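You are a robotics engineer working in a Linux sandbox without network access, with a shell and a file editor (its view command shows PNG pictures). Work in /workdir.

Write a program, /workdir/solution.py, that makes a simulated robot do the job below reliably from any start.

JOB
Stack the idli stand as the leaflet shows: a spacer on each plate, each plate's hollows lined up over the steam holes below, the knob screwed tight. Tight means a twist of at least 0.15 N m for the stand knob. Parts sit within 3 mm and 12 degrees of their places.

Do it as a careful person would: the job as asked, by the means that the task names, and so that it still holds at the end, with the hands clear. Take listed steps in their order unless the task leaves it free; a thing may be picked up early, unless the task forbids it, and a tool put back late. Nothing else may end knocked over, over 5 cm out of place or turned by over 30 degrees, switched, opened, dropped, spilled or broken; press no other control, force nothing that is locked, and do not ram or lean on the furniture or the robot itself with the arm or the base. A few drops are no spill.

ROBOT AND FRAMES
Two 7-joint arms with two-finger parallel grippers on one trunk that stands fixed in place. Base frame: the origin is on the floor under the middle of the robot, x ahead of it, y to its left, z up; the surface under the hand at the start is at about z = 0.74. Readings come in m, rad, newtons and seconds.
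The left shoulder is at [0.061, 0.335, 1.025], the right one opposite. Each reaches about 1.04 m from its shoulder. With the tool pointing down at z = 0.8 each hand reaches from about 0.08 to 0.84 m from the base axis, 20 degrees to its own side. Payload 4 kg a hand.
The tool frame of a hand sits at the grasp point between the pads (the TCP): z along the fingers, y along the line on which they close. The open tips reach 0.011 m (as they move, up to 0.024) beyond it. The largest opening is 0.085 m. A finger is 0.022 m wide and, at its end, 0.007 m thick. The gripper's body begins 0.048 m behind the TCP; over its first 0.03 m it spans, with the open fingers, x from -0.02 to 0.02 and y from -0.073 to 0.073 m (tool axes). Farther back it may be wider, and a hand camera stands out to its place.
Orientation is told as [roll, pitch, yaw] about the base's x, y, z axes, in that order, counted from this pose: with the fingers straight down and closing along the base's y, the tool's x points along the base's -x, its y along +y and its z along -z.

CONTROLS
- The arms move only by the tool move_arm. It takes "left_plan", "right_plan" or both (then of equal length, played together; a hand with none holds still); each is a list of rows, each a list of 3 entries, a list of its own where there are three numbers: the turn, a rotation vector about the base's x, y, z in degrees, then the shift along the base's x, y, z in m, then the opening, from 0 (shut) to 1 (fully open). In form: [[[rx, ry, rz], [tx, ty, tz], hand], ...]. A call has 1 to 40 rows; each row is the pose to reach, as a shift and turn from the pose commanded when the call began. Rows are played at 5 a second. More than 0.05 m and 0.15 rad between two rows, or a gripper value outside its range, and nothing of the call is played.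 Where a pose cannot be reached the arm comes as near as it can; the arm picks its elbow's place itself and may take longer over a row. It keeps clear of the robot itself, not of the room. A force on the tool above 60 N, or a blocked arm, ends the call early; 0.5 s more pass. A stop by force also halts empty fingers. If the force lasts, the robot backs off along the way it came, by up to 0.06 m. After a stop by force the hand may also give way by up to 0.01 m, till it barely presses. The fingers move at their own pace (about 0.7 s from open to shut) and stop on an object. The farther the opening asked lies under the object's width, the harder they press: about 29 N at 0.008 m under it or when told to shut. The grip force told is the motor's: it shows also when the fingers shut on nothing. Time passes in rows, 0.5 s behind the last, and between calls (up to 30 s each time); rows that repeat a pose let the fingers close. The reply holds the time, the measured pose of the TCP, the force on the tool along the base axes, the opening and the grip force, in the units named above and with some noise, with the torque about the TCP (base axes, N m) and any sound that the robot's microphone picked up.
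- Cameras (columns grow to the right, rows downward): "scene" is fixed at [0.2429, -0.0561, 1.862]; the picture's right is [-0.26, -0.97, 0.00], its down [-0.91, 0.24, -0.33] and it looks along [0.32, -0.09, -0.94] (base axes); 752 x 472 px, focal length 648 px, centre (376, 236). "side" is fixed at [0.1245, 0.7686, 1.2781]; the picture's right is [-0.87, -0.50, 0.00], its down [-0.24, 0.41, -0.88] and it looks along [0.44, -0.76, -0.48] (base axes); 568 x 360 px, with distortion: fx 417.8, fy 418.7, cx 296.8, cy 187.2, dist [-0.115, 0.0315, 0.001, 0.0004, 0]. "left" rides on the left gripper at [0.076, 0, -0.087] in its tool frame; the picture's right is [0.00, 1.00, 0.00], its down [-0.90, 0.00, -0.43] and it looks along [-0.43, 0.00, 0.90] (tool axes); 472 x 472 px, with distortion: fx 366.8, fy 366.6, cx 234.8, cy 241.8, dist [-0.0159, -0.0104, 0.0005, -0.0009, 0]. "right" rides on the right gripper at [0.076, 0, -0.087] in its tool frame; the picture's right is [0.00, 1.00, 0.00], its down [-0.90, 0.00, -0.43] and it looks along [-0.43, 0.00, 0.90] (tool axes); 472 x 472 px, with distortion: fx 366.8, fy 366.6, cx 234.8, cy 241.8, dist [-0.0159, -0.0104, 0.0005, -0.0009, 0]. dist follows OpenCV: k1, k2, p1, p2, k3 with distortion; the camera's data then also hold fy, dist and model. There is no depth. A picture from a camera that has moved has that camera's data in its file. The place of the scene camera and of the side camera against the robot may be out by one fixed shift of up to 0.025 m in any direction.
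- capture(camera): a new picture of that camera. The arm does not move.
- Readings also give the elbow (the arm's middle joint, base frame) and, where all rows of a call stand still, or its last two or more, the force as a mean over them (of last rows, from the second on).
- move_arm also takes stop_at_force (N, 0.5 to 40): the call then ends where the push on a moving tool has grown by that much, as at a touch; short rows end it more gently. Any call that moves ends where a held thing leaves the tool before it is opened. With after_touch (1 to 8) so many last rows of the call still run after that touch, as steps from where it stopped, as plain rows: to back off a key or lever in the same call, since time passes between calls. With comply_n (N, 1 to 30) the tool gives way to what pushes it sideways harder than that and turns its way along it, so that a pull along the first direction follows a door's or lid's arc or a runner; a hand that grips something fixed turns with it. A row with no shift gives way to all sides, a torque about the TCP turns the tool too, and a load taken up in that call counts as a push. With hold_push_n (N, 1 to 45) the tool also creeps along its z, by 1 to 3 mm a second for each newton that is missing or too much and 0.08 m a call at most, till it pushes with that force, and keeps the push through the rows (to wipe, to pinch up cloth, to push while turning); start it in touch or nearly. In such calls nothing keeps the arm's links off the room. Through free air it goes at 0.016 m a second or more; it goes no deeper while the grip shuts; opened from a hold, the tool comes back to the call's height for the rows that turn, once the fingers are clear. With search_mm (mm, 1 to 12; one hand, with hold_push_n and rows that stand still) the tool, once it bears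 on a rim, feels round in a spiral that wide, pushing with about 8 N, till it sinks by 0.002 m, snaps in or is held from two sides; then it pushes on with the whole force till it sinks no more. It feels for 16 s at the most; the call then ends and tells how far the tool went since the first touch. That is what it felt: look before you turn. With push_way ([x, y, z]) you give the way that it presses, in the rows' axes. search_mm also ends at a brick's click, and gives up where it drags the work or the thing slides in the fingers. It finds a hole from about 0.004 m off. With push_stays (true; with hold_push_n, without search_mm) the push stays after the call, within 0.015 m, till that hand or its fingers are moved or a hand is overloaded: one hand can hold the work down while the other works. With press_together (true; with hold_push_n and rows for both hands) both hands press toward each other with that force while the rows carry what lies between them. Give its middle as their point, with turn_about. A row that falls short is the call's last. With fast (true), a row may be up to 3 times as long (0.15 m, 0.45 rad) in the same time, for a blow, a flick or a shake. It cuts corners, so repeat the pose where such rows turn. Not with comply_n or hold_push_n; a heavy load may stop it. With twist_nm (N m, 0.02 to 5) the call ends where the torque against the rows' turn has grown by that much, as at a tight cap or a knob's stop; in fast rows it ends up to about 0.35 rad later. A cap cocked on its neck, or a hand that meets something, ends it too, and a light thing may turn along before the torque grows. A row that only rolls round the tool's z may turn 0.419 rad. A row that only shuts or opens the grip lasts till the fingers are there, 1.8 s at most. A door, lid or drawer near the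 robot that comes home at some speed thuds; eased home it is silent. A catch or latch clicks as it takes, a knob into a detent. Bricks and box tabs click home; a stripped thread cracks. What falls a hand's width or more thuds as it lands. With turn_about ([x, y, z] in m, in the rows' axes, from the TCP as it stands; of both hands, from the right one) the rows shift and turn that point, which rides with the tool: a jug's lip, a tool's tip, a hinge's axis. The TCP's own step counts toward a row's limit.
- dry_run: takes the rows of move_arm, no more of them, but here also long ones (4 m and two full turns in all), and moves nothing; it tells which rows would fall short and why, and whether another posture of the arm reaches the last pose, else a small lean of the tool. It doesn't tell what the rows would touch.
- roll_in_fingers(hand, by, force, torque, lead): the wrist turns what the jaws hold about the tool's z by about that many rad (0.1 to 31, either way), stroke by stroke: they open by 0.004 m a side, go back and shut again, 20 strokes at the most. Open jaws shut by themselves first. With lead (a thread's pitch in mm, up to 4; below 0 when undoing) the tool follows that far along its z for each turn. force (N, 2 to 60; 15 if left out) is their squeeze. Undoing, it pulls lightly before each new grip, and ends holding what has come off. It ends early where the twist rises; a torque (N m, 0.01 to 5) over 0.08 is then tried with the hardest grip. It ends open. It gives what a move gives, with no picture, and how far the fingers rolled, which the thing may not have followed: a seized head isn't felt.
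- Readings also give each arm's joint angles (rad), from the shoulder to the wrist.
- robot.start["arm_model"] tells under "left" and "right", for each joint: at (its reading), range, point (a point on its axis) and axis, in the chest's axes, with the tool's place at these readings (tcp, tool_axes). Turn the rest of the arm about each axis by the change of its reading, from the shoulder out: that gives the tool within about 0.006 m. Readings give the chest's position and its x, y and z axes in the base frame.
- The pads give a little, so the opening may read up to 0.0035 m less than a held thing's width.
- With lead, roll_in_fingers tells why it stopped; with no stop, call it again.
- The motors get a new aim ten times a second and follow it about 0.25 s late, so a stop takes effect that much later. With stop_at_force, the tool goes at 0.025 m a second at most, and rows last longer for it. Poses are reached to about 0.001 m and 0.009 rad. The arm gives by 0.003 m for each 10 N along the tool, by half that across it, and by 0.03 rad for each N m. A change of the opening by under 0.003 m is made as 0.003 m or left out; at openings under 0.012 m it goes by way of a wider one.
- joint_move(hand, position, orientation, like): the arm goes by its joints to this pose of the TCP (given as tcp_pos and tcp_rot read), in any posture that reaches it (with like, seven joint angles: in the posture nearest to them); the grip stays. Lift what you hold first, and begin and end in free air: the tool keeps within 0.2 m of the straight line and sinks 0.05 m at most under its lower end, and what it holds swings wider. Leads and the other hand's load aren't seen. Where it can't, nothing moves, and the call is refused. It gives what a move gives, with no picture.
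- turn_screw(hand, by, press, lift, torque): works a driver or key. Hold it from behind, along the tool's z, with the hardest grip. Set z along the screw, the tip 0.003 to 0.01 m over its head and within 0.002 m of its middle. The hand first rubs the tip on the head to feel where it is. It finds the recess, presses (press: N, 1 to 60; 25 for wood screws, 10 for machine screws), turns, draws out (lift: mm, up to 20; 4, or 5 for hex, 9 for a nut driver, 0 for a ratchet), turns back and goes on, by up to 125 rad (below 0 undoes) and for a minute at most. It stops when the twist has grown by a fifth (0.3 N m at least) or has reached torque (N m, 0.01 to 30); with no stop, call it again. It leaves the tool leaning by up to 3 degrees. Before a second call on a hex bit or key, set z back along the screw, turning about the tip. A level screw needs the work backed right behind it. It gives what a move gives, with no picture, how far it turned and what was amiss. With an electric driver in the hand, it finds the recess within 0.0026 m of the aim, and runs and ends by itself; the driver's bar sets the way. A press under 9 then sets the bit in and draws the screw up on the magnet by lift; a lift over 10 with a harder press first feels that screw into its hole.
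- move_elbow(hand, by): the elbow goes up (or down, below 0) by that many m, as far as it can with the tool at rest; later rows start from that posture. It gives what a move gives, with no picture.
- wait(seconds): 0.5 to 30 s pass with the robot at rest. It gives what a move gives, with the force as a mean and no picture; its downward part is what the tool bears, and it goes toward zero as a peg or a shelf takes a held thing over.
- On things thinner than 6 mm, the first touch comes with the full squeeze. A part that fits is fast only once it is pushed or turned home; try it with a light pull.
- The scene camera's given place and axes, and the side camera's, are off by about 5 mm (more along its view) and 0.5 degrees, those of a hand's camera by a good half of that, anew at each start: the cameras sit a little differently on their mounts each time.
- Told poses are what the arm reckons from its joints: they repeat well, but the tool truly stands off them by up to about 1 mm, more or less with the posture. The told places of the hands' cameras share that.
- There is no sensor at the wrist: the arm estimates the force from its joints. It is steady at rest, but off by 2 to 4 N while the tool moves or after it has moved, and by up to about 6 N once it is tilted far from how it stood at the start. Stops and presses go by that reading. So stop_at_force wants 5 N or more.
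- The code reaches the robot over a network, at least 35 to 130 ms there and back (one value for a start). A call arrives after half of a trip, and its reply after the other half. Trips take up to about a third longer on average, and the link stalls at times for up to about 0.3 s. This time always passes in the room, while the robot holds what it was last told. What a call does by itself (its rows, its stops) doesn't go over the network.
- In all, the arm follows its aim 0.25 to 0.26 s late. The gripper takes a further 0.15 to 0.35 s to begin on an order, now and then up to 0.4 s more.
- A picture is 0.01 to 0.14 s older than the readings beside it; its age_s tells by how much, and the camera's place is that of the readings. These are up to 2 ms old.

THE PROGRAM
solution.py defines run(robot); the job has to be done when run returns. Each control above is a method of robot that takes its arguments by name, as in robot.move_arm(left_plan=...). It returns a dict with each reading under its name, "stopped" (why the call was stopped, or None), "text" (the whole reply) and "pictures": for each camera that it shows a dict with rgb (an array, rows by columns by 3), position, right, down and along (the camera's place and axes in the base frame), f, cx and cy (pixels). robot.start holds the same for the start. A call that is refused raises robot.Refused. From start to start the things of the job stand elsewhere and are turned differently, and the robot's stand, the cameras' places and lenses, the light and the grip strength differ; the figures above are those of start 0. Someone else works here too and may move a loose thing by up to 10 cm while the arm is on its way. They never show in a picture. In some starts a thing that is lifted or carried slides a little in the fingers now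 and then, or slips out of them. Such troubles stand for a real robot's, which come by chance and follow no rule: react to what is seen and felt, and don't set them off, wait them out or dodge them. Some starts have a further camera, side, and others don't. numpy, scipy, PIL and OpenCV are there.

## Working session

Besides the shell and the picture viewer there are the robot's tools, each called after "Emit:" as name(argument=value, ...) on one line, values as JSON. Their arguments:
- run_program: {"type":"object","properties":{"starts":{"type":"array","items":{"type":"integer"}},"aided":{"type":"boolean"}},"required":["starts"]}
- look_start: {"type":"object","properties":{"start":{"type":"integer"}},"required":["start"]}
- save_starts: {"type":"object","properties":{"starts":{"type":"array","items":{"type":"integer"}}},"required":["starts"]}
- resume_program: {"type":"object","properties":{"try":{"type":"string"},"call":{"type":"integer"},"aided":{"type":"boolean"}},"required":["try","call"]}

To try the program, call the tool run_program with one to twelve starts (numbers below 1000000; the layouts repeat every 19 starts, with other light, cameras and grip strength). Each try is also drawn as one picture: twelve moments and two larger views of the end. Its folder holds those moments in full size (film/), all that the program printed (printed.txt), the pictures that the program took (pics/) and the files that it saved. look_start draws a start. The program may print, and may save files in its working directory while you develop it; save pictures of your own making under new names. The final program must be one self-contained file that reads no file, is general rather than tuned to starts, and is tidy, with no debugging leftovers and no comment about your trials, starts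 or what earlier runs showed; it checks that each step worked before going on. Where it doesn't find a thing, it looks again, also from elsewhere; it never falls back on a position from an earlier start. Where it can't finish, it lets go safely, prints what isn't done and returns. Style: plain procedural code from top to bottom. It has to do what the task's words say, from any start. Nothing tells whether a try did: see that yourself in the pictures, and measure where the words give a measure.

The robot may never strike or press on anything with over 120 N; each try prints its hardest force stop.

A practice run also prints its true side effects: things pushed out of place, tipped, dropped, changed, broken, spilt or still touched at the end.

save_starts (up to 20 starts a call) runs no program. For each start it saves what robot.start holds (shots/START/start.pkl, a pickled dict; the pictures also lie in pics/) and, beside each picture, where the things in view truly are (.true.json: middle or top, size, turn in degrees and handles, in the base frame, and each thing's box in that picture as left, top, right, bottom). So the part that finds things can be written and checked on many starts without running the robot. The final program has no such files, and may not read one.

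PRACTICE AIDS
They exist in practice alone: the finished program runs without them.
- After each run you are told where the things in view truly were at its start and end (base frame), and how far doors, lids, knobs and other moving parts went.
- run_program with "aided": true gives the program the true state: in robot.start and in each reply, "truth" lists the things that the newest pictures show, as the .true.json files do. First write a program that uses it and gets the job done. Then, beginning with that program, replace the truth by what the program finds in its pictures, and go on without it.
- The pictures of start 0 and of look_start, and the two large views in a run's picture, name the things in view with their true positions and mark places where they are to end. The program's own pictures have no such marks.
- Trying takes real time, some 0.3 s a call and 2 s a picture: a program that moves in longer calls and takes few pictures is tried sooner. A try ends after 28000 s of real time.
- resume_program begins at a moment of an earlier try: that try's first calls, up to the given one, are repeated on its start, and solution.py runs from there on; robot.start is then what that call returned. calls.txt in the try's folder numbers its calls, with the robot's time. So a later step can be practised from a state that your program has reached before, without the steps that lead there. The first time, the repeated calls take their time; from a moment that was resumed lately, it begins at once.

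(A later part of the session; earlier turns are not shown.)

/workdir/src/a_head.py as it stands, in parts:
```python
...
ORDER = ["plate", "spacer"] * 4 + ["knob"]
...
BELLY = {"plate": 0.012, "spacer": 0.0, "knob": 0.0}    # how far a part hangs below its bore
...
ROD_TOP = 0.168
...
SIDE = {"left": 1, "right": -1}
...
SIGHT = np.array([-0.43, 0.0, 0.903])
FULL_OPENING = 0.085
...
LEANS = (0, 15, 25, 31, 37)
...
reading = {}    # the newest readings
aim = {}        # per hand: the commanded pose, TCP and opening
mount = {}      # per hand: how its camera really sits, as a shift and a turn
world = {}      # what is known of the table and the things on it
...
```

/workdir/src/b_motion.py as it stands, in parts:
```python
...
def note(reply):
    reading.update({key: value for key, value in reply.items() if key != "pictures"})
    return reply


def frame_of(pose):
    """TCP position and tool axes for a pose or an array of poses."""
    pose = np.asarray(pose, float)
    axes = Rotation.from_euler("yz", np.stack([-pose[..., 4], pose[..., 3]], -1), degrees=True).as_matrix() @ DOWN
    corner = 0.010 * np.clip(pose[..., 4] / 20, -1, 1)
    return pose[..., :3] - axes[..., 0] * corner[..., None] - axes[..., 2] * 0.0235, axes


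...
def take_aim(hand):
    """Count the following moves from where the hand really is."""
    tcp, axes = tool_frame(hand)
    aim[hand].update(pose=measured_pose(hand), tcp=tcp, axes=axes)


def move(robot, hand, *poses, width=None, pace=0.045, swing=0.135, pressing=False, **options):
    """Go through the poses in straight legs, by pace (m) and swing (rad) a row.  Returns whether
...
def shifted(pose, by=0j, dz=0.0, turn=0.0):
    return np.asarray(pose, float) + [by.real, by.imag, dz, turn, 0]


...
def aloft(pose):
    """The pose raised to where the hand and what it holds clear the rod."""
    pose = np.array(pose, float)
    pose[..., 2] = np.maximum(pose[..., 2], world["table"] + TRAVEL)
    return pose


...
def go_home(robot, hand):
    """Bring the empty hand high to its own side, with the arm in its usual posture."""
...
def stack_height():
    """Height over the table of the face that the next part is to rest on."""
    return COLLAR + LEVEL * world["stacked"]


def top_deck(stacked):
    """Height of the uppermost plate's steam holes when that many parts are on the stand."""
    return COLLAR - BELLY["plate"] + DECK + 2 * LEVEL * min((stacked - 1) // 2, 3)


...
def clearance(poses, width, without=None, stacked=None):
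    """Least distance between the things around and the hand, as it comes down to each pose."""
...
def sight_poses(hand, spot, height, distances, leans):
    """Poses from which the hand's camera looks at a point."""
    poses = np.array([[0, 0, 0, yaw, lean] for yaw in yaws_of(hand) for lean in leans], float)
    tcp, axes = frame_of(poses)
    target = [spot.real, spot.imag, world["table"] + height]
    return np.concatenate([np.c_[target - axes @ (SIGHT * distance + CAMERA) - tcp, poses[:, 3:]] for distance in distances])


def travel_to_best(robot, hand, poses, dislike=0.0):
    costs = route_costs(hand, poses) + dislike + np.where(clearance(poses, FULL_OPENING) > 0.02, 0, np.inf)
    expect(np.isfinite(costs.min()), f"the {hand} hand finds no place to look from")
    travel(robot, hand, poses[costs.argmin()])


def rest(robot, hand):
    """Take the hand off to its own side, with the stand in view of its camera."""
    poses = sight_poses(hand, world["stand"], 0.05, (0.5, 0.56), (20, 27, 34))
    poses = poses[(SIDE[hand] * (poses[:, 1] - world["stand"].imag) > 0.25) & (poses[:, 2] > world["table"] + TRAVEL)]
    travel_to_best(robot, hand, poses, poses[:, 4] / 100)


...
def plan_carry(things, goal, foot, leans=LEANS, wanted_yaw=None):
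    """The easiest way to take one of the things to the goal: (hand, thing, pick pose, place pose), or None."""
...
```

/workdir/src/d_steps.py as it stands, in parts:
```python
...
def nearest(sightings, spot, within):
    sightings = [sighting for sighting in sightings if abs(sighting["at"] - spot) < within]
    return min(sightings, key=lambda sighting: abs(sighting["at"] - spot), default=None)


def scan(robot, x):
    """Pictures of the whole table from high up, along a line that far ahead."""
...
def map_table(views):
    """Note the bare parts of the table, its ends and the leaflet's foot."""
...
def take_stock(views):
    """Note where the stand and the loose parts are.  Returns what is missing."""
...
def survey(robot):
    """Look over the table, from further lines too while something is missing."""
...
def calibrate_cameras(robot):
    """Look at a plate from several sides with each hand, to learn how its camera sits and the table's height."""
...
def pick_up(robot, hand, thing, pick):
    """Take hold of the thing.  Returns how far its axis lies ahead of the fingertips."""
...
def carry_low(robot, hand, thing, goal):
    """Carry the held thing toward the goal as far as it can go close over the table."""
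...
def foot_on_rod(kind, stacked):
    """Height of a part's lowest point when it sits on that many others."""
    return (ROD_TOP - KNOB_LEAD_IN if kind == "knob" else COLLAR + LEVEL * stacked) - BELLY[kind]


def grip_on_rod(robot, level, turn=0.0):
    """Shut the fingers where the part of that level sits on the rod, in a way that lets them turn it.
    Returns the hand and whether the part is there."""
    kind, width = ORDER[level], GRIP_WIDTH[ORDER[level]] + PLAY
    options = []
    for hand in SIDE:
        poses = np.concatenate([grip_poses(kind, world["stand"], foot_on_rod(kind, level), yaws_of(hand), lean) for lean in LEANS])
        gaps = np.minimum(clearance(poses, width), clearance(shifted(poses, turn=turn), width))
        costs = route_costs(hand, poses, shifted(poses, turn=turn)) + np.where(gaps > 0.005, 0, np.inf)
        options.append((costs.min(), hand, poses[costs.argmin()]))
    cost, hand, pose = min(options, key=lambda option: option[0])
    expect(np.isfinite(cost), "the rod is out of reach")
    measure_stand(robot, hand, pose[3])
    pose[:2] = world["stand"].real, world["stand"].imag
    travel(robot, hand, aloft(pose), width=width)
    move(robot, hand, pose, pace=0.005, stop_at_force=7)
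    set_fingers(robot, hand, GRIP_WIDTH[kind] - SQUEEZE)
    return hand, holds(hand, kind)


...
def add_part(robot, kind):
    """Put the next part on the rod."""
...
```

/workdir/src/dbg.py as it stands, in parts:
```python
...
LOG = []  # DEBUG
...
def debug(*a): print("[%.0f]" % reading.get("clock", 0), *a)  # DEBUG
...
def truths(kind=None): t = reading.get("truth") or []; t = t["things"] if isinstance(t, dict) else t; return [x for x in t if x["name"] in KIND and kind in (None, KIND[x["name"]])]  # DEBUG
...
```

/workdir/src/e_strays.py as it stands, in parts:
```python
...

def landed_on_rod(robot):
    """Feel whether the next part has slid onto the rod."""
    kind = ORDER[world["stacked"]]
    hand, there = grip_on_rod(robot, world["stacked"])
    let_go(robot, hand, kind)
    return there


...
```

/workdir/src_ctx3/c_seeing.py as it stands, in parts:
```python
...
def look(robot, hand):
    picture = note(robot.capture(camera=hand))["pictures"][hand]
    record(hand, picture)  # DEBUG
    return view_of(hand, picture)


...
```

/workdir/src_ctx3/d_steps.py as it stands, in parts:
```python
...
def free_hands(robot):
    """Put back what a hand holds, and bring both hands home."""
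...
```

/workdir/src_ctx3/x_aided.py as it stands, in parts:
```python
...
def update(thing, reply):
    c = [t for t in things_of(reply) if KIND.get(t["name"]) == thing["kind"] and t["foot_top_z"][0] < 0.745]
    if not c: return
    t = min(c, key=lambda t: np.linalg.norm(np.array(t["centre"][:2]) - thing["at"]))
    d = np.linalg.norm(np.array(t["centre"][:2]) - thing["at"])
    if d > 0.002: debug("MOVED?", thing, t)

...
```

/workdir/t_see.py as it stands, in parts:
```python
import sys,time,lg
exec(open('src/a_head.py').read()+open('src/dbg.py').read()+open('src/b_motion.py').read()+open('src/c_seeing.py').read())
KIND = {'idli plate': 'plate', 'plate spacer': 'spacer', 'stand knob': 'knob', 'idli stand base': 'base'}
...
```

```bash
cd /workdir && python - <<'E'
def sub(f,a,b):
    s=open(f).read(); assert s.count(a)==1,(f,a,s.count(a)); open(f,'w').write(s.replace(a,b))
H,M,C,D,ES='src/a_head.py','src/b_motion.py','src/c_seeing.py','src/d_steps.py','src/e_strays.py'
sub(D,'gaps = np.minimum(clearance(poses, width), clearance(shifted(poses, turn=turn), width))','gaps = np.minimum(clearance(poses, width, None, level), clearance(shifted(poses, turn=turn), width, None, level))')
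sub(ES,'''def landed_on_rod(robot):''','''def look_around(robot, spot, height, distance):
    """Pictures of a point from five directions that differ as much as the arm allows."""
    hand = "left" if spot.imag > 0 else "right"
    poses = sight_poses(hand, spot, height, (distance, distance + 0.06), (-25, -10, 5, 20))
    sights = frame_of(poses)[1] @ SIGHT
    sameness = -sights[:, 2] / 2
    views = []
    for _ in range(5):
        travel_to_best(robot, hand, poses, 15 * sameness + 10 * (poses[:, 2] - poses[:, 2].min()))
        views.append(look(robot, hand))
        sameness = np.maximum(sameness, sights @ views[-1]["axes"][:, 2])
    rest(robot, hand)
    return views


def landed_on_rod(robot):''')
sub(ES,'sameness = -sights[:, 2] / 2','sameness = np.zeros(len(poses))')
sub(ES,'15 * sameness + 10 * (poses[:, 2] - poses[:, 2].min()))','15 * sameness + np.repeat([0, 1], len(poses) // 2))')
E
cat > src/x_drop.py <<'E'
import random
def drop_along(robot, hand, poses, share):
    """go through the poses like move() and open the fingers on the way"""
    steps, last = [], aim[hand]["pose"]
    for pose in np.array(poses, float):
        turn = np.radians(np.hypot(*(pose - last)[3:]))
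        rows = int(np.ceil(max((np.linalg.norm((pose - last)[:3]) + 0.03 * turn) / 0.045, turn / 0.135, 1)))
        speed = np.r_[0.5, np.ones(rows - 1), 0.5]
        steps += list(last + (pose - last) * (np.cumsum(speed) / speed.sum())[:, None]); last = pose
    n = len(steps); steps = np.array(steps + [last] * 2)
    tcps, axes = frame_of(steps)
    turns = Rotation.from_matrix(axes @ aim[hand]["axes"].T).as_rotvec(degrees=True)
    k0 = int(np.clip(round(share * n) - 1, 0, n))
    plan = [[t.tolist(), s.tolist(), (aim[hand]["width"] + (0.03 if k >= k0 else 0)) / FULL_OPENING] for k, (t, s) in enumerate(zip(turns, tcps - aim[hand]["tcp"]))]
    r = note(robot.move_arm(**{hand + "_plan": plan})); aim[hand]["width"] += 0.03
    take_aim(hand); world["held"] = None
    debug("dropped", k0, n)
    note(robot.wait(seconds=4))
def group(robot, name, at, height, distance):
    n = len(LOG); look_around(robot, at, height, distance)
    for e in LOG[n:]: e["group"] = (n, name, at, height)
def run(robot):
    note(robot.start)
    rnd = random.Random(int(reading["left_tcp_pos"][0] * 1e4))
    world.update({"table": 0.74, "calibrated": False, "stacked": 0, "turned": 0, "held": None, "lost at": None})
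    for hand in SIDE:
        mount[hand] = np.zeros(6); aim[hand] = {"pose": np.zeros(5), "width": FULL_OPENING}; take_aim(hand)
    try:
        free_hands(robot); views, _ = survey(robot); calibrate_cameras(robot); take_stock(views); map_table(views)
        for hand in SIDE: rest(robot, hand)
        for k in range(rnd.choice([1, 1, 3])): add_part(robot, ORDER[k])
        group(robot, "clean", world["stand"], top_deck(world["stacked"]), 0.25)
        for kind in ["spacer", "spacer", "spacer", "knob", "plate"]:
          try:
            things = [t for t in world["things"] if t["kind"] == kind]
            plan = plan_carry(things, world["stand"], foot_on_rod(kind, world["stacked"] + (kind == "plate")), LEANS[:3] if kind == "knob" else LEANS)
            if not plan: continue
            hand, thing, pick, place = plan
            pick_up(robot, hand, thing, pick)
            over = shifted(place, dz=ROD_TOP + 0.004 - foot_on_rod(kind, world["stacked"] + (kind == "plate")) - BELLY[kind])
            carry_low(robot, hand, thing, over)
            world["things"] = [o for o in world["things"] if o is not thing]
            drop_along(robot, hand, [aloft(aim[hand]["pose"]), aloft(over), over], rnd.uniform(0.05, 0.9) if kind != "plate" else rnd.uniform(0.45, 0.9))
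            rest(robot, hand)
            note(robot.capture(camera="scene"))
            odd = [t for t in truths(kind) if not nearest(world["things"], complex(*t["centre"][:2]), 0.004) and not any(np.linalg.norm(np.array(o) - t["centre"]) < 0.01 for o in seen_odd) and (abs(complex(*t["centre"][:2]) - world["stand"]) > 0.004 or t["centre"][2] > 0.74 + stack_height() - 0.005)]
            for t in odd:
                seen_odd.add(tuple(t["centre"]))
                at = complex(*t["centre"][:2])
                debug("LANDED", kind, t["centre"], "tilt", t["tilt"], "yaw", t["yaw"], "from stand", round(abs(at - world["stand"]), 3))
                if t["centre"][2] < 0.7 or (t["tilt"] < 3 and t["centre"][2] < 0.757): continue
                if kind != "plate" and t["centre"][2] > 0.758: group(robot, kind + " on stack", world["stand"], top_deck(world["stacked"]), 0.25)
                else: group(robot, kind, at + 0.005, t["centre"][2] - 0.74, 0.34 if kind == "plate" else 0.22)
            if not odd: debug("LANDED", kind, "unseen")
            if kind in ("knob", "plate"):
                for h in SIDE: go_home(robot, h)
                n = len(LOG); scan(robot, 0.52)
                for e in LOG[n:]: e["group"] = (n, "scan", 0, 0)
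                for h in SIDE: rest(robot, h)
          except (Setback, robot.Refused) as e:
            debug("setback", e); free_hands(robot)
    finally:
        pickle.dump(LOG, open("log.pkl", "wb"))
seen_odd = set()
E
cat src/a_head.py src/dbg.py src/b_motion.py src/c_seeing.py src/d_steps.py src/e_strays.py src/f_job.py src/x_drop.py > solution.py
```

```text
(no output)
```

Emit:
run_program(starts=[1,2,4,7,8,14,15,17], aided=true)

```text
start 1: the program ran to its end; ended at 526 s after 265 calls; force stops 0; side effects: none; picture: runs/020_start1/film.png
truly, at the start (base frame, m): idli stand base middle [0.638, -0.058, 0.824], turned 8.0 degrees; idli plate middle [0.62, 0.147, 0.754], turned 92.0 degrees; plate spacer middle [0.372, -0.176, 0.748], turned 5.0 degrees; idli plate middle [0.656, -0.268, 0.754], turned 180.0 degrees; plate spacer middle [0.473, -0.073, 0.748], turned 101.0 degrees; idli plate middle [0.528, 0.44, 0.754], turned 138.0 degrees; plate spacer middle [0.478, 0.082, 0.748], turned -150.0 degrees; idli plate middle [0.434, -0.391, 0.754], turned 89.0 degrees; plate spacer middle [0.459, 0.126, 0.748], turned -60.0 degrees; stand knob middle [0.478, -0.179, 0.755], turned 40.0 degrees; idli stand leaflet middle [0.876, -0.132, 0.873], turned -86.0 degrees
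truly, at the end (base frame, m): idli stand base middle [0.637, -0.056, 0.824], turned 9.0 degrees; idli plate middle [0.637, -0.055, 0.77], turned 90.0 degrees; plate spacer middle [0.372, -0.176, 0.748], turned 5.0 degrees; idli plate middle [0.655, -0.24, 0.754], turned 179.0 degrees; plate spacer middle [0.493, -0.04, 0.748], turned -22.0 degrees; idli plate middle [0.528, 0.44, 0.754], turned 138.0 degrees; plate spacer middle [0.592, -0.015, 0.78], turned -95.0 degrees; idli plate middle [0.434, -0.391, 0.754], turned 89.0 degrees; plate spacer middle [0.457, 0.217, 0.748], turned -64.0 degrees; stand knob middle [0.631, -0.117, 0.776], turned 121.0 degrees
te ((-1.6+0.2j), 2.2)
[130] picked plate -0.0002 0.0171 36.9 ((0.2+0.5j), -4.3, 'tilt', 0, 'yaw', 182)
[130] low leg [-0.016, -0.03, -0.09] [-0.016  0.173 -0.148  0.     0.   ]
[132] watch (-0.1-0.1j) True
[139] peck 0j 12.4 ((0.6+0.5j), -4.4, 'tilt', 0, 'yaw', 181)
[147] seat True [0.3124 0.0239 0.1891]
[154] stand (0.6375-0.0569j) 1.8 12 (0.5+1.1j)
[203] plan spacer 0.92 ('left', array([ 0.4737, -0.074 ,  0.7438, 15.    , 37.    ]), array([ 0.6375, -0.0569,  0.7878, 15.    , 37.    ]))
[216] see spacer ((-0.8-0.3j), 0.0)
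[217] see spacer ((-0.5-0.1j), 0.0)
[222] picked spacer -0.0005 0.0178 36.4 ((-0.1-1j), 3.7, 'tilt', 0, 'yaw', 86)
[222] low leg [-0.014, -0.082, -0.133] [-0.131 -0.013 -0.16   0.     0.   ]
[227] dropped 4 12
[243] LANDED spacer [0.493, -0.04, 0.748] tilt 180 yaw -22.0 from stand 0.145
[295] plan spacer 0.95 ('right', array([   0.4764,    0.0827,    0.7438, -255.    ,   37.    ]), array([   0.6375,   -0.0569,    0.7878, -285.    ,   37.    ]))
[300] see spacer ((1-0.5j), 0.0)
[302] see spacer ((0.8-0.4j), 0.0)
[307] picked spacer -0.0003 0.0171 36.6 ((0.3+0.3j), 4.0, 'tilt', 1, 'yaw', 106)
[307] low leg [-0.032, -0.044, -0.094] [-0.146  0.128 -0.16  27.692  0.   ]
[312] dropped 8 14
[320] LANDED spacer [0.592, -0.01, 0.779] tilt 90 yaw -91.0 from stand 0.065
[356] plan spacer 0.94 ('left', array([  0.4579,   0.1262,   0.7438, 240.    ,  37.    ]), array([  0.6375,  -0.0569,   0.7878, 270.    ,  37.    ]))
[360] see spacer ((-0.4+1.1j), 0.0)
[362] see spacer None
[362] setback a spacer is no longer where it was
[374] plan knob 0.68 ('right', array([   0.4791,   -0.1799,    0.7498, -240.    ,   15.    ]), array([   0.6375,   -0.0569,    0.9128, -270.    ,   15.    ]))
[379] see knob ((1.3-0.2j), 0.0)
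[380] see knob ((1.5+0.1j), 0.0)
[385] picked knob -0.0003 0.0315 35.0 ((0.8-0j), 6.4, 'tilt', 0, 'yaw', 279)
[385] low leg [0.008, -0.059, -0.108] [-0.113 -0.088 -0.16  21.538  0.   ]
[391] dropped 6 12
[398] LANDED knob [0.632, -0.118, 0.775] tilt 95 yaw 122.0 from stand 0.061
[470] plan plate 0.71 ('right', array([   0.6564,   -0.268 ,    0.7578, -270.    ,   25.    ]), array([   0.6375,   -0.0569,    0.8058, -270.    ,   25.    ]))
[474] see plate ((1-1j), 0.3)
[476] see plate ((1-0.9j), 0.3)
[481] picked plate -0.0001 0.0178 36.7 ((0.9+0.2j), -4.1, 'tilt', 0, 'yaw', 90)
[481] low leg [-0.043, -0.115, -0.175] [ 0.019 -0.207 -0.148  0.     0.   ]
[486] dropped 5 13
[494] LANDED plate [0.655, -0.24, 0.754] tilt 0 yaw 179.0 from stand 0.184

start 2: the program ran to its end; ended at 573 s after 294 calls; force stops 0; side effects: none; picture: runs/020_start2/film.png
truly, at the start (base frame, m): idli stand base middle [0.663, -0.085, 0.824], turned 91.0 degrees; idli plate middle [0.712, 0.129, 0.754], turned 91.0 degrees; plate spacer middle [0.509, -0.002, 0.748], turned -18.0 degrees; idli plate middle [0.719, -0.316, 0.754], turned 57.0 degrees; plate spacer middle [0.467, -0.298, 0.748], turned 177.0 degrees; idli plate middle [0.547, 0.255, 0.754], turned 123.0 degrees; plate spacer middle [0.547, -0.187, 0.748], turned 156.0 degrees; idli plate middle [0.551, -0.438, 0.754], turned 93.0 degrees; plate spacer middle [0.511, 0.069, 0.748], turned 75.0 degrees; stand knob middle [0.488, -0.11, 0.755], turned 132.0 degrees
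truly, at the end (base frame, m): idli stand base middle [0.663, -0.086, 0.824], turned 91.0 degrees; idli plate middle [0.663, -0.086, 0.77], turned 91.0 degrees; plate spacer middle [0.632, -0.049, 0.799], turned 131.0 degrees; idli plate middle [0.663, -0.086, 0.802], turned 43.0 degrees; plate spacer middle [0.589, -0.117, 0.78], turned 119.0 degrees; idli plate middle [0.547, 0.255, 0.754], turned 123.0 degrees; plate spacer middle [0.662, -0.086, 0.792], turned 126.0 degrees; idli plate middle [0.605, -0.259, 0.754], turned 89.0 degrees; plate spacer middle [0.023, 0.222, 0.054], turned 45.0 degrees; stand knob middle [0.642, -0.09, 0.818], turned 87.0 degrees
 13.0 ((-1+0.5j), -7.4, 'tilt', 1, 'yaw', 341)
[226] seat True [0.7207 0.137  3.5504]
[232] stand (0.6622-0.0865j) 44.5 11 (0.2-0.5j)
[270] plan spacer 0.69 ('left', array([  0.5081,  -0.0026,   0.7433, 255.    ,  25.    ]), array([  0.6622,  -0.0865,   0.8193, 285.    ,  25.    ]))
[274] see spacer ((0.2-0.2j), 0.0)
[276] see spacer ((0.3+0.2j), 0.0)
[282] picked spacer -0.0 0.0181 39.8 ((0.1+0j), 4.4, 'tilt', 0, 'yaw', 86)
[282] low leg [-0.039, -0.093, -0.144] [ -0.145   0.08   -0.16  -28.462   0.   ]
[287] dropped 9 14
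[295] LANDED spacer [0.63, -0.054, 0.8] tilt 90 yaw 135.0 from stand 0.046
[330] plan spacer 0.79 ('left', array([  0.5109,   0.0692,   0.7433, 225.    ,  25.    ]), array([  0.6622,  -0.0865,   0.8193, 285.    ,  25.    ]))
[334] see spacer ((0.4-0.5j), 0.0)
[336] see spacer ((0.7-0.5j), 0.0)
[341] picked spacer -0.0001 0.0172 40.4 ((-0.1+0.4j), 3.9, 'tilt', 0, 'yaw', 212)
[341] low leg [0.002, -0.048, -0.102] [ -0.116   0.119  -0.16  -46.154   0.   ]
[347] dropped 6 15
[355] LANDED spacer [0.023, 0.222, 0.054] tilt 0 yaw 45.0 from stand 0.71
[355] plan spacer 0.95 ('right', array([   0.4664,   -0.2981,    0.7433, -240.    ,   25.    ]), array([   0.6622,   -0.0865,    0.8193, -270.    ,   25.    ]))
[360] see spacer ((0.1-0.3j), 0.0)
[361] see spacer ((0.1-0.2j), 0.0)
[367] picked spacer 0.0003 0.0181 39.6 ((0.6+0.3j), 4.1, 'tilt', 0, 'yaw', 57)
[367] low leg [0.092, 0.028, -0.032] [-0.1   -0.109 -0.16  15.385  0.   ]
[373] dropped 5 13
[381] LANDED spacer [0.589, -0.117, 0.78] tilt 86 yaw 119.0 from stand 0.079
[416] plan knob 0.65 ('right', array([   0.4871,   -0.1095,    0.7493, -210.    ,   15.    ]), array([   0.6622,   -0.0865,    0.9123, -270.    ,   15.    ]))
[422] see knob ((-0+0.3j), 0.0)
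[424] see knob ((-0.1+0.4j), 0.0)
[429] picked knob -0.0 0.0316 38.8 ((-0.3+0.1j), 6.5, 'tilt', 0, 'yaw', 342)
[429] low leg [-0.034, -0.097, -0.144] [-0.161 -0.021 -0.16  55.385  0.   ]
[435] dropped 11 16
[442] LANDED knob [0.642, -0.091, 0.818] tilt 0 yaw 88.0 from stand 0.021
[513] plan plate 1.06 ('right', array([   0.5499,   -0.4379,    0.7573, -270.    ,   25.    ]), array([   0.6622,   -0.0865,    0.8373, -270.    ,   25.    ]))
[517] see plate ((-1+0.1j), 3.0)
[519] see plate ((-0.7+0.7j), 3.1)
[524] picked plate 0.0004 0.0172 40.0 (-0.2j, -3.3, 'tilt', 0, 'yaw', 3)
[524] low leg [0.113, 0.041, -0.019] [-0.063 -0.198 -0.148  0.     0.   ]
[531] dropped 5 13
[538] LANDED plate [0.605, -0.259, 0.754] tilt 0 yaw 89.0 from stand 0.182

start 4: the program crashed; ended at 109 s after 52 calls; force stops 0; side effects: none; picture: runs/020_start4/film.png
truly, at the start (base frame, m): idli stand base middle [0.552, -0.046, 0.824], turned 86.0 degrees; idli plate middle [0.617, 0.165, 0.754], turned 102.0 degrees; plate spacer middle [0.46, 0.13, 0.748], turned -90.0 degrees; idli plate middle [0.625, -0.262, 0.754], turned 87.0 degrees; plate spacer middle [0.418, -0.03, 0.748], turned 102.0 degrees; idli plate middle [0.447, 0.305, 0.754], turned 123.0 degrees; plate spacer middle [0.391, 0.145, 0.748], turned 88.0 degrees; idli plate middle [0.434, -0.386, 0.754], turned 96.0 degrees; plate spacer middle [0.452, -0.193, 0.748], turned -115.0 degrees; stand knob middle [0.464, 0.083, 0.755], turned -42.0 degrees; idli stand leaflet middle [0.864, -0.016, 0.873], turned -86.0 degrees
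truly, at the end (base frame, m): idli stand base middle [0.552, -0.046, 0.824], turned 86.0 degrees; idli plate middle [0.617, 0.165, 0.754], turned 102.0 degrees; plate spacer middle [0.46, 0.13, 0.748], turned -90.0 degrees; idli plate middle [0.625, -0.262, 0.754], turned 87.0 degrees; plate spacer middle [0.418, -0.03, 0.748], turned 102.0 degrees; idli plate middle [0.447, 0.305, 0.754], turned 123.0 degrees; plate spacer middle [0.391, 0.145, 0.748], turned 88.0 degrees; idli plate middle [0.434, -0.386, 0.754], turned 96.0 degrees; plate spacer middle [0.452, -0.193, 0.748], turned -115.0 degrees; stand knob middle [0.464, 0.083, 0.755], turned -42.0 degrees
[51] stock (0.5583-0.0464j) [('plate', (0.44-0.386j)), ('plate', (0.631-0.263j)), ('plate', (0.619+0.168j)), ('plate', (0.447+0.308j)), ('spacer', (0.46+0.135j)), ('spacer', (0.457-0.193j)), ('spacer', (0.424-0.031j)), ('spacer', (0.39+0.149j)), ('knob', (0.465+0.087j)), ('knob', (0.428-0.037j))]
[51] table (-0.6799999999999997, 0.6350000000000016) 0.7600000000000006 []
[72] calibrated left [-3.4502  1.9434  4.2527] [-0.0155  0.2901  0.2427] [0.4472 0.3054 0.5755 0.0006] [0.1044 0.2279]
[94] calibrated right [ 4.1427 -0.3433  1.635 ] [-0.1101  0.148   0.0606] [ 0.4345 -0.3854  0.1007  0.0006] [0.0791 0.2227]
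[100] stock (0.5526-0.0454j) [('plate', (0.434-0.385j)), ('plate', (0.625-0.262j)), ('plate', (0.617+0.165j)), ('plate', (0.447+0.306j)), ('spacer', (0.46+0.131j)), ('spacer', (0.452-0.192j)), ('spacer', (0.419-0.03j)), ('spacer', (0.391+0.146j)), ('knob', (0.465+0.084j)), ('knob', (0.423-0.036j))]
[109] plan spacer inf None
Traceback (most recent call last):
  File "solution.py", line 1138, in run
    for k in range(rnd.choice([1, 1, 3])): add_part(robot, ORDER[k])
                                           ~~~~~~~~^^^^^^^^^^^^^^^^^
  File "solution.py", line 900, in add_part
    make_room(robot)
    ~~~~~~~~~^^^^^^^
  File "solution.py", line 819, in make_room
    set_aside(robot, thing)
    ~~~~~~~~~^^^^^^^^^^^^^^
  File "solution.py", line 806, in set_aside
    expect(plan, f"a {thing['kind']} is out of reach")
    ~~~~~~^^^^^^^^^^^^^^^^^^^^^^^^^^^^^^^^^^^^^^^^^^^^
  File "solution.py", line 73, in expect
    raise Setback(otherwise)
<run_path>.Setback: a spacer is out of reach

start 7: the program crashed; ended at 156 s after 72 calls; force stops 0; side effects: none; picture: runs/020_start7/film.png
truly, at the start (base frame, m): idli stand base middle [0.578, 0.058, 0.824], turned 95.0 degrees; idli plate middle [0.599, 0.254, 0.754], turned 94.0 degrees; plate spacer middle [0.349, 0.013, 0.748], turned 68.0 degrees; idli plate middle [0.569, -0.165, 0.754], turned 74.0 degrees; plate spacer middle [0.343, 0.06, 0.748], turned 173.0 degrees; idli plate middle [0.463, 0.46, 0.754], turned 129.0 degrees; plate spacer middle [0.447, 0.175, 0.748], turned -53.0 degrees; idli plate middle [0.441, -0.442, 0.754], turned -4.0 degrees; plate spacer middle [0.422, -0.169, 0.748], turned 141.0 degrees; stand knob middle [0.476, 0.078, 0.755], turned 90.0 degrees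; idli stand leaflet middle [0.867, -0.022, 0.873], turned -87.0 degrees
truly, at the end (base frame, m): idli stand base middle [0.534, 0.002, 0.824], turned 95.0 degrees; idli plate middle [0.599, 0.254, 0.754], turned 94.0 degrees; plate spacer middle [0.349, 0.013, 0.748], turned 68.0 degrees; idli plate middle [0.569, -0.165, 0.754], turned 74.0 degrees; plate spacer middle [0.343, 0.06, 0.748], turned 173.0 degrees; idli plate middle [0.463, 0.46, 0.754], turned 129.0 degrees; plate spacer middle [0.447, 0.175, 0.748], turned -53.0 degrees; idli plate middle [0.441, -0.442, 0.754], turned -4.0 degrees; plate spacer middle [0.422, -0.169, 0.748], turned 141.0 degrees; stand knob middle [0.43, -0.045, 0.755], turned 90.0 degrees; idli stand leaflet middle [0.867, -0.022, 0.873], turned -87.0 degrees
[50] stock (0.5783+0.056j) [('plate', (0.462+0.458j)), ('plate', (0.443-0.441j)), ('plate', (0.599+0.251j)), ('plate', (0.572-0.165j)), ('spacer', (0.423-0.17j)), ('spacer', (0.446+0.173j)), ('spacer', (0.342+0.059j)), ('spacer', (0.348+0.012j)), ('knob', (0.477+0.077j))]
[50] table (-0.6299999999999997, 0.6850000000000014) 0.7650000000000006 []
[76] calibrated left [-0.9716 -2.496   0.5255] [-0.0028  0.2583 -0.4217] [0.5993 0.2537 0.0698 0.0005] [0.1404 0.3881]
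[97] calibrated right [ 3.1087 -1.6078  4.9323] [-0.0987 -0.1507 -0.1298] [ 0.5694 -0.1643  1.2873 -0.0001] [0.1025 0.3028]
[106] stock (0.578+0.0587j) [('plate', (0.463+0.46j)), ('plate', (0.442-0.442j)), ('plate', (0.599+0.254j)), ('plate', (0.57-0.165j)), ('spacer', (0.423-0.168j)), ('spacer', (0.447+0.174j)), ('spacer', (0.343+0.06j)), ('spacer', (0.349+0.013j)), ('knob', (0.476+0.079j))]
[115] plan knob 0.56 ('right', array([  0.4765,   0.0787,   0.7492, -30.    ,   0.    ]), array([  0.43  ,  -0.045 ,   0.7492, -30.    ,   0.    ]))
[126] see knob ((0.3+1j), 0.0)
[127] see knob ((0.9+0.6j), 0.0)
[132] picked knob 0.0 0.0316 41.0 ((-0.1-1j), 7.1, 'tilt', 0, 'yaw', 120)
[132] low leg [0.084, 0.012, -0.048] [0.    0.    0.012 0.    0.   ]
[150] plan plate 0.73 ('left', array([  0.5988,   0.2542,   0.7572, 255.    ,  37.    ]), array([  0.578 ,   0.0587,   0.7732, 255.    ,  37.    ]))
Traceback (most recent call last):
  File "solution.py", line 1138, in run
    for k in range(rnd.choice([1, 1, 3])): add_part(robot, ORDER[k])
                                           ~~~~~~~~^^^^^^^^^^^^^^^^^
  File "solution.py", line 915, in add_part
    measure_stand(robot, hand, place[3])
    ~~~~~~~~~~~~~^^^^^^^^^^^^^^^^^^^^^^^
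  File "solution.py", line 719, in measure_stand
    raise Setback("the stand is no longer where it was")
<run_path>.Setback: the stand is no longer where it was

start 8: the program ran to its end; ended at 661 s after 329 calls; force stops 0; side effects: none; picture: runs/020_start8/film.png
truly, at the start (base frame, m): idli stand base middle [0.51, 0.0, 0.824], turned 90.0 degrees; idli plate middle [0.568, 0.242, 0.754], turned 98.0 degrees; plate spacer middle [0.329, 0.072, 0.748], turned 5.0 degrees; idli plate middle [0.55, -0.2, 0.754], turned 65.0 degrees; plate spacer middle [0.358, -0.064, 0.748], turned -16.0 degrees; idli plate middle [0.397, 0.355, 0.754], turned 123.0 degrees; plate spacer middle [0.334, 0.124, 0.748], turned 143.0 degrees; idli plate middle [0.41, -0.36, 0.754], turned 103.0 degrees; plate spacer middle [0.621, -0.014, 0.748], turned 81.0 degrees; stand knob middle [0.352, -0.194, 0.755], turned -37.0 degrees; idli stand leaflet middle [0.809, 0.094, 0.873], turned -85.0 degrees
truly, at the end (base frame, m): idli stand base middle [0.511, 0.001, 0.824], turned 90.0 degrees; idli plate middle [0.51, 0.0, 0.803], turned 106.0 degrees; plate spacer middle [0.464, -0.015, 0.804], turned -12.0 degrees; idli plate middle [0.511, 0.0, 0.77], turned 65.0 degrees; plate spacer middle [0.511, 0.001, 0.792], turned -20.0 degrees; idli plate middle [0.586, 0.058, 0.801], turned 88.0 degrees; plate spacer middle [0.518, 0.182, 0.749], turned -160.0 degrees; idli plate middle [0.41, -0.36, 0.754], turned 103.0 degrees; plate spacer middle [0.511, 0.001, 0.825], turned 153.0 degrees; stand knob middle [0.401, -0.133, 0.755], turned -42.0 degrees
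ck 0j 13.4 ((0.7-0.2j), -3.2, 'tilt', 0, 'yaw', 218)
[256] seat True [-0.431   0.2254 -0.0217]
[262] stand (0.511+0.0029j) 19.5 11 (-0+0.9j)
[305] plan spacer 0.66 ('right', array([   0.5   ,   -0.185 ,    0.7436, -225.    ,   25.    ]), array([   0.511 ,    0.0029,    0.8196, -225.    ,   25.    ]))
[310] see spacer ((-1-0.6j), 0.0)
[312] see spacer ((-1.1-0.4j), 0.0)
[317] picked spacer 0.0003 0.0181 23.7 ((0.6-0.5j), 4.2, 'tilt', 0, 'yaw', 306)
[317] low leg [0.0, -0.067, -0.127] [-0.008 -0.14  -0.16   0.     0.   ]
[322] dropped 11 13
[330] LANDED spacer [0.511, 0.003, 0.824] tilt 0 yaw 158.0 from stand 0.0
[372] plan spacer 0.74 ('left', array([  0.3295,   0.0725,   0.7436, 225.    ,  25.    ]), array([  0.511 ,   0.0029,   0.8196, 255.    ,  25.    ]))
[377] see spacer ((1.1+0.4j), 0.0)
[379] see spacer ((1.1+0.5j), 0.0)
[384] picked spacer 0.0004 0.0173 23.8 ((1.5-0.7j), 4.7, 'tilt', 0, 'yaw', 142)
[384] low leg [-0.038, -0.08, -0.13] [ -0.172   0.066  -0.16  -28.462   0.   ]
[390] dropped 9 14
[397] LANDED spacer [0.469, 0.012, 0.811] tilt 0 yaw 51.0 from stand 0.043
[439] plan spacer 0.77 ('left', array([  0.334 ,   0.1243,   0.7436, 210.    ,  25.    ]), array([  0.511 ,   0.0029,   0.8196, 240.    ,  25.    ]))
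[444] see spacer ((0.4+0.4j), 0.0)
[445] see spacer ((0.4+0.1j), 0.0)
[450] picked spacer 0.0001 0.0173 23.9 ((1.5-0.6j), 4.7, 'tilt', 0, 'yaw', 290)
[450] low leg [-0.021, -0.06, -0.114] [ -0.154   0.106  -0.16  -26.154   0.   ]
[456] dropped 6 14
[464] LANDED spacer [0.518, 0.182, 0.749] tilt 90 yaw -160.0 from stand 0.179
[505] plan knob 0.8 ('right', array([   0.3525,   -0.193 ,    0.7496, -210.    ,   15.    ]), array([   0.511 ,    0.0029,    0.9126, -210.    ,   15.    ]))
[510] see knob ((-0.3-0.8j), 0.0)
[511] see knob ((-0.4-0.8j), 0.0)
[517] picked knob -0.0 0.0315 23.6 ((0.1-0.6j), 6.4, 'tilt', 0, 'yaw', 173)
[517] low leg [0.03, -0.022, -0.076] [-0.11  -0.137 -0.16   0.     0.   ]
[523] dropped 0 12
[530] LANDED knob [0.401, -0.133, 0.755] tilt 0 yaw -42.0 from stand 0.175
[564] plan plate 1.1 ('left', array([  0.3967,   0.3553,   0.7576, 225.    ,  25.    ]), array([  0.511 ,   0.0029,   0.8376, 225.    ,  25.    ]))
[568] see plate ((0.3+0.5j), 33.0)
[570] see plate ((0.1+0.1j), 33.0)
[575] picked plate 0.0 0.0177 23.8 ((0.4+0j), -3.5, 'tilt', 0, 'yaw', 258)
[575] low leg [0.113, 0.041, -0.019] [-0.064  0.199 -0.148  0.     0.   ]
[582] dropped 9 13
[589] LANDED plate [0.586, 0.058, 0.801] tilt 41 yaw 88.0 from stand 0.093

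start 14: the program ran to its end; ended at 479 s after 232 calls; force stops 0; side effects: none; picture: runs/020_start14/film.png
truly, at the start (base frame, m): idli stand base middle [0.56, -0.1, 0.824], turned 90.0 degrees; idli plate middle [0.616, 0.093, 0.754], turned 101.0 degrees; plate spacer middle [0.383, -0.06, 0.748], turned -160.0 degrees; idli plate middle [0.605, -0.306, 0.754], turned 63.0 degrees; plate spacer middle [0.394, 0.0, 0.748], turned -62.0 degrees; idli plate middle [0.465, 0.348, 0.754], turned 157.0 degrees; plate spacer middle [0.438, 0.058, 0.748], turned 165.0 degrees; idli plate middle [0.485, -0.513, 0.754], turned 109.0 degrees; plate spacer middle [0.369, -0.187, 0.748], turned -134.0 degrees; stand knob middle [0.446, 0.002, 0.755], turned -50.0 degrees
truly, at the end (base frame, m): idli stand base middle [0.561, -0.1, 0.824], turned 90.0 degrees; idli plate middle [0.561, -0.1, 0.77], turned 101.0 degrees; plate spacer middle [0.366, -0.072, 0.749], turned 100.0 degrees; idli plate middle [0.659, -0.276, 0.754], turned 63.0 degrees; plate spacer middle [0.394, 0.0, 0.748], turned -62.0 degrees; idli plate middle [0.465, 0.348, 0.754], turned 157.0 degrees; plate spacer middle [0.584, 0.027, 0.748], turned -46.0 degrees; idli plate middle [0.485, -0.513, 0.754], turned 109.0 degrees; plate spacer middle [0.515, -0.113, 0.768], turned 149.0 degrees; stand knob middle [0.43, 0.081, 0.756], turned 64.0 degrees
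7j), 11.2)
[132] picked plate 0.0002 0.0178 39.0 ((-0.3-0.3j), -3.6, 'tilt', 0, 'yaw', 206)
[132] low leg [-0.022, -0.038, -0.098] [ 0.049  0.167 -0.148  0.     0.   ]
[134] watch (-0.1-0.1j) True
[141] peck 0j 12.7 ((0.1-0.4j), -3.4, 'tilt', 0, 'yaw', 206)
[150] seat True [ 0.3641 -0.1744  0.8786]
[157] stand (0.5612-0.0995j) 11.4 12 (0.2+0.5j)
[194] plan spacer 0.81 ('right', array([   0.3829,   -0.0603,    0.743 , -240.    ,   37.    ]), array([   0.5612,   -0.0995,    0.787 , -270.    ,   37.    ]))
[199] see spacer ((0.8+0.1j), 0.0)
[200] see spacer ((0.8+0.1j), 0.0)
[206] picked spacer 0.0007 0.017 38.8 ((1.9+0.7j), 4.3, 'tilt', 1, 'yaw', 75)
[206] low leg [-0.02, -0.073, -0.119] [-0.15   0.033 -0.16  25.385  0.   ]
[210] dropped 7 13
[217] LANDED spacer [0.366, -0.072, 0.749] tilt 90 yaw 100.0 from stand 0.197
[269] plan spacer 0.84 ('right', array([   0.369 ,   -0.1878,    0.743 , -210.    ,   37.    ]), array([   0.5612,   -0.0995,    0.787 , -240.    ,   37.    ]))
[275] see spacer ((0.6-0.3j), 0.0)
[277] see spacer ((0.8-0.5j), 0.0)
[282] picked spacer 0.0002 0.017 38.3 ((1.5-0.7j), 5.0, 'tilt', 0, 'yaw', 74)
[282] low leg [0.006, -0.044, -0.094] [-0.142 -0.065 -0.16  22.308  0.   ]
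[288] dropped 8 13
[295] LANDED spacer [0.515, -0.114, 0.768] tilt 90 yaw 150.0 from stand 0.048
[330] plan spacer 0.93 ('left', array([  0.4381,   0.0586,   0.743 , 255.    ,  37.    ]), array([  0.5612,  -0.0995,   0.787 , 255.    ,  37.    ]))
[334] see spacer ((0.4+1j), 0.0)
[336] see spacer ((-0.2+1j), 0.0)
[342] picked spacer -0.0 0.0181 38.6 ((0.2-0.8j), 5.0, 'tilt', 0, 'yaw', 270)
[342] low leg [-0.048, -0.11, -0.134] [-0.123  0.158 -0.16   0.     0.   ]
[347] dropped 3 14
[354] LANDED spacer [0.584, 0.027, 0.748] tilt 0 yaw -46.0 from stand 0.129
[354] plan knob 0.6 ('left', array([  0.4466,   0.0028,   0.749 , 180.    ,  15.    ]), array([  0.5612,  -0.0995,   0.912 , 270.    ,  15.    ]))
[360] see knob ((1-0.4j), 0.0)
[362] see knob (-0.2j, 0.0)
[368] picked knob -0.0002 0.0314 36.0 ((0.3-0j), 7.0, 'tilt', 0, 'yaw', 131)
[368] low leg [-0.036, -0.1, -0.156] [ -0.106   0.093  -0.16  -83.077   0.   ]
[374] dropped 1 19
[381] LANDED knob [0.43, 0.081, 0.756] tilt 180 yaw 64.0 from stand 0.223
[454] plan plate 0.7 ('right', array([   0.6049,   -0.3054,    0.757 , -255.    ,   25.    ]), array([   0.5612,   -0.0995,    0.805 , -225.    ,   25.    ]))
[459] see plate ((0.9-0.1j), 63.2)
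[460] see plate ((0.6-0j), 63.2)
[466] setback the fingers missed the plate

start 15: the program ran to its end; ended at 629 s after 316 calls; force stops 0; side effects: idli knob on the floor; picture: runs/020_start15/film.png
truly, at the start (base frame, m): idli stand base middle [0.534, 0.007, 0.824], turned 95.0 degrees; idli plate middle [0.57, 0.216, 0.754], turned 93.0 degrees; plate spacer middle [0.4, 0.118, 0.748], turned 109.0 degrees; idli plate middle [0.55, -0.2, 0.754], turned 65.0 degrees; plate spacer middle [0.358, -0.176, 0.748], turned -131.0 degrees; idli plate middle [0.394, 0.372, 0.754], turned 125.0 degrees; plate spacer middle [0.371, 0.051, 0.748], turned 72.0 degrees; idli plate middle [0.482, -0.417, 0.754], turned 85.0 degrees; plate spacer middle [0.426, -0.031, 0.748], turned 137.0 degrees; stand knob middle [0.366, -0.015, 0.755], turned 95.0 degrees; idli stand leaflet middle [0.835, -0.03, 0.873], turned -83.0 degrees
truly, at the end (base frame, m): idli stand base middle [0.534, 0.007, 0.824], turned 95.0 degrees; idli plate middle [0.534, 0.007, 0.803], turned 104.0 degrees; plate spacer middle [0.534, 0.007, 0.793], turned 110.0 degrees; idli plate middle [0.534, 0.006, 0.771], turned 65.0 degrees; plate spacer middle [0.373, -0.285, 0.749], turned 23.0 degrees; idli plate middle [0.483, 0.176, 0.762], turned 144.0 degrees; plate spacer middle [0.404, -0.003, 0.749], turned 103.0 degrees; idli plate middle [0.482, -0.417, 0.754], turned 85.0 degrees; plate spacer middle [0.478, -0.009, 0.799], turned 107.0 degrees; stand knob middle [0.137, 0.773, 0.014], turned -55.0 degrees
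0 ((-0.5+0.3j), -6.1, 'tilt', 1, 'yaw', 215)
[216] seat True [ 0.4714 -0.1083  2.9392]
[223] stand (0.5336+0.0062j) 21.8 11 (-0.4-0.8j)
[261] plan spacer 0.85 ('right', array([   0.3583,   -0.1732,    0.743 , -210.    ,   25.    ]), array([   0.5336,    0.0062,    0.819 , -240.    ,   25.    ]))
[266] see spacer ((-0.4-0.7j), 0.0)
[267] see spacer ((-0.7-0.7j), 0.0)
[272] picked spacer 0.0003 0.0172 44.2 ((0.6+0.4j), 4.7, 'tilt', 0, 'yaw', 74)
[272] low leg [0.024, -0.022, -0.069] [-0.126 -0.131 -0.16  21.538  0.   ]
[278] dropped 7 14
[286] LANDED spacer [0.373, -0.285, 0.749] tilt 90 yaw 23.0 from stand 0.333
[330] plan spacer 0.97 ('right', array([  0.37  ,   0.0499,   0.743 , -60.    ,  25.    ]), array([  0.5336,   0.0062,   0.819 , -30.    ,  25.    ]))
[340] see spacer ((-0.6+0.5j), 0.0)
[342] see spacer ((-0.2+0.7j), 0.0)
[347] picked spacer 0.0003 0.0176 43.7 ((1.5+1.2j), 4.5, 'tilt', 0, 'yaw', 133)
[347] low leg [-0.013, -0.085, -0.145] [ -0.13    0.036  -0.16  -23.846   0.   ]
[352] dropped 5 13
[366] LANDED spacer [0.407, -0.004, 0.749] tilt 90 yaw 103.0 from stand 0.127
[410] plan spacer 1.84 ('left', array([ 0.4247, -0.0297,  0.743 , 15.    , 31.    ]), array([ 0.5336,  0.0062,  0.819 , 15.    , 31.    ]))
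[421] see spacer ((-1.6-0.8j), 0.0)
[422] see spacer ((-3.2-0.8j), 0.0)
[428] picked spacer -0.0 0.0181 44.5 ((2.2-0.6j), 4.9, 'tilt', 0, 'yaw', 121)
[428] low leg [-0.048, -0.12, -0.18] [-0.11  -0.038 -0.16   0.     0.   ]
[432] dropped 8 12
[446] LANDED spacer [0.479, -0.012, 0.798] tilt 88 yaw 113.0 from stand 0.058
[479] plan knob 0.52 ('left', array([  0.3663,  -0.0125,   0.749 , 240.    ,   0.    ]), array([  0.5336,   0.0062,   0.912 , 240.    ,   0.    ]))
[484] see knob ((-0.4+0.4j), 0.0)
[486] see knob ((-0.7+0.3j), 0.0)
[491] picked knob 0.0002 0.0315 42.2 ((0.1+0.5j), 6.9, 'tilt', 0, 'yaw', 215)
[491] low leg [-0.035, -0.103, -0.154] [-0.155 -0.018 -0.16   0.     0.   ]
[496] dropped 2 12
[504] LANDED knob [0.137, 0.773, 0.014] tilt 67 yaw -55.0 from stand 0.863
[537] plan plate 1.15 ('left', array([  0.3933,   0.3712,   0.757 , 210.    ,  25.    ]), array([  0.5336,   0.0062,   0.837 , 240.    ,  25.    ]))
[542] see plate ((-0.7+0.4j), 35.7)
[543] see plate ((-0.9+0.2j), 35.7)
[548] picked plate -0.0001 0.0181 43.9 ((-0.3-0.5j), -3.2, 'tilt', 0, 'yaw', 275)
[548] low leg [0.133, 0.061, 0.001] [ -0.076   0.197  -0.148 -16.154   0.   ]
[555] dropped 5 13
[563] LANDED plate [0.483, 0.176, 0.762] tilt 8 yaw 144.0 from stand 0.177

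start 17: the program crashed; ended at 122 s after 61 calls; force stops 0; side effects: none; picture: runs/020_start17/film.png
truly, at the start (base frame, m): idli stand base middle [0.544, 0.038, 0.824], turned 104.0 degrees; idli plate middle [0.547, 0.233, 0.754], turned 96.0 degrees; plate spacer middle [0.674, -0.008, 0.748], turned 162.0 degrees; idli plate middle [0.68, -0.246, 0.754], turned 3.0 degrees; plate spacer middle [0.41, 0.033, 0.748], turned 126.0 degrees; idli plate middle [0.531, 0.503, 0.754], turned 10.0 degrees; plate spacer middle [0.44, 0.361, 0.748], turned 146.0 degrees; idli plate middle [0.445, -0.309, 0.754], turned 18.0 degrees; plate spacer middle [0.465, -0.132, 0.748], turned 124.0 degrees; stand knob middle [0.365, 0.162, 0.755], turned -145.0 degrees; idli stand leaflet middle [0.826, 0.148, 0.873], turned -88.0 degrees
truly, at the end (base frame, m): idli stand base middle [0.544, 0.038, 0.824], turned 104.0 degrees; idli plate middle [0.604, 0.255, 0.754], turned 95.0 degrees; plate spacer middle [0.674, -0.008, 0.748], turned 162.0 degrees; idli plate middle [0.68, -0.246, 0.754], turned 3.0 degrees; plate spacer middle [0.41, 0.033, 0.748], turned 126.0 degrees; idli plate middle [0.531, 0.503, 0.754], turned 10.0 degrees; plate spacer middle [0.44, 0.361, 0.748], turned 146.0 degrees; idli plate middle [0.445, -0.309, 0.754], turned 18.0 degrees; plate spacer middle [0.465, -0.132, 0.748], turned 124.0 degrees; stand knob middle [0.365, 0.162, 0.755], turned -145.0 degrees; idli stand leaflet middle [0.826, 0.148, 0.873], turned -88.0 degrees
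[51] stock (0.5429+0.0385j) [('plate', (0.53+0.504j)), ('plate', (0.546+0.234j)), ('plate', (0.445-0.309j)), ('plate', (0.682-0.246j)), ('spacer', (0.465-0.132j)), ('spacer', (0.438+0.363j)), ('spacer', (0.408+0.034j)), ('spacer', (0.675-0.007j)), ('knob', (0.363+0.164j))]
[51] table (-0.6799999999999997, 0.6800000000000015) 0.7250000000000005 []
[76] calibrated left [1.0867 0.5542 4.032 ] [-0.0164  0.0274  0.2602] [0.5474 0.2322 0.0944 0.0002] [0.0924 0.2919]
[100] calibrated right [-0.5566 -2.7195  0.9671] [-0.2545  0.0187  0.1449] [ 0.4452 -0.3094  0.3184  0.0004] [0.1291 0.2437]
[106] stock (0.5446+0.0366j) [('plate', (0.531+0.502j)), ('plate', (0.547+0.232j)), ('plate', (0.446-0.31j)), ('plate', (0.681-0.246j)), ('spacer', (0.465-0.132j)), ('spacer', (0.44+0.361j)), ('spacer', (0.41+0.033j)), ('spacer', (0.675-0.008j)), ('knob', (0.366+0.162j))]
[115] plan plate 0.73 ('left', array([  0.5475,   0.232 ,   0.7573, 240.    ,  37.    ]), array([  0.5446,   0.0366,   0.7733, 240.    ,  37.    ]))
[118] stand (0.5448+0.037j) 0.0 0 (0.8-1j)
[121] see plate ((0.8-0.3j), 5.3)
[122] see plate None
Traceback (most recent call last):
  File "solution.py", line 1138, in run
    for k in range(rnd.choice([1, 1, 3])): add_part(robot, ORDER[k])
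                                           ~~~~~~~~^^^^^^^^^^^^^^^^^
  File "solution.py", line 917, in add_part
    ahead = pick_up(robot, hand, thing, pick)
  File "solution.py", line 737, in pick_up
    expect(sighting, f"a {kind} is no longer where it was")
    ~~~~~~^^^^^^^^^^^^^^^^^^^^^^^^^^^^^^^^^^^^^^^^^^^^^^^^^
  File "solution.py", line 73, in expect
    raise Setback(otherwise)
<run_path>.Setback: a plate is no longer where it was
```

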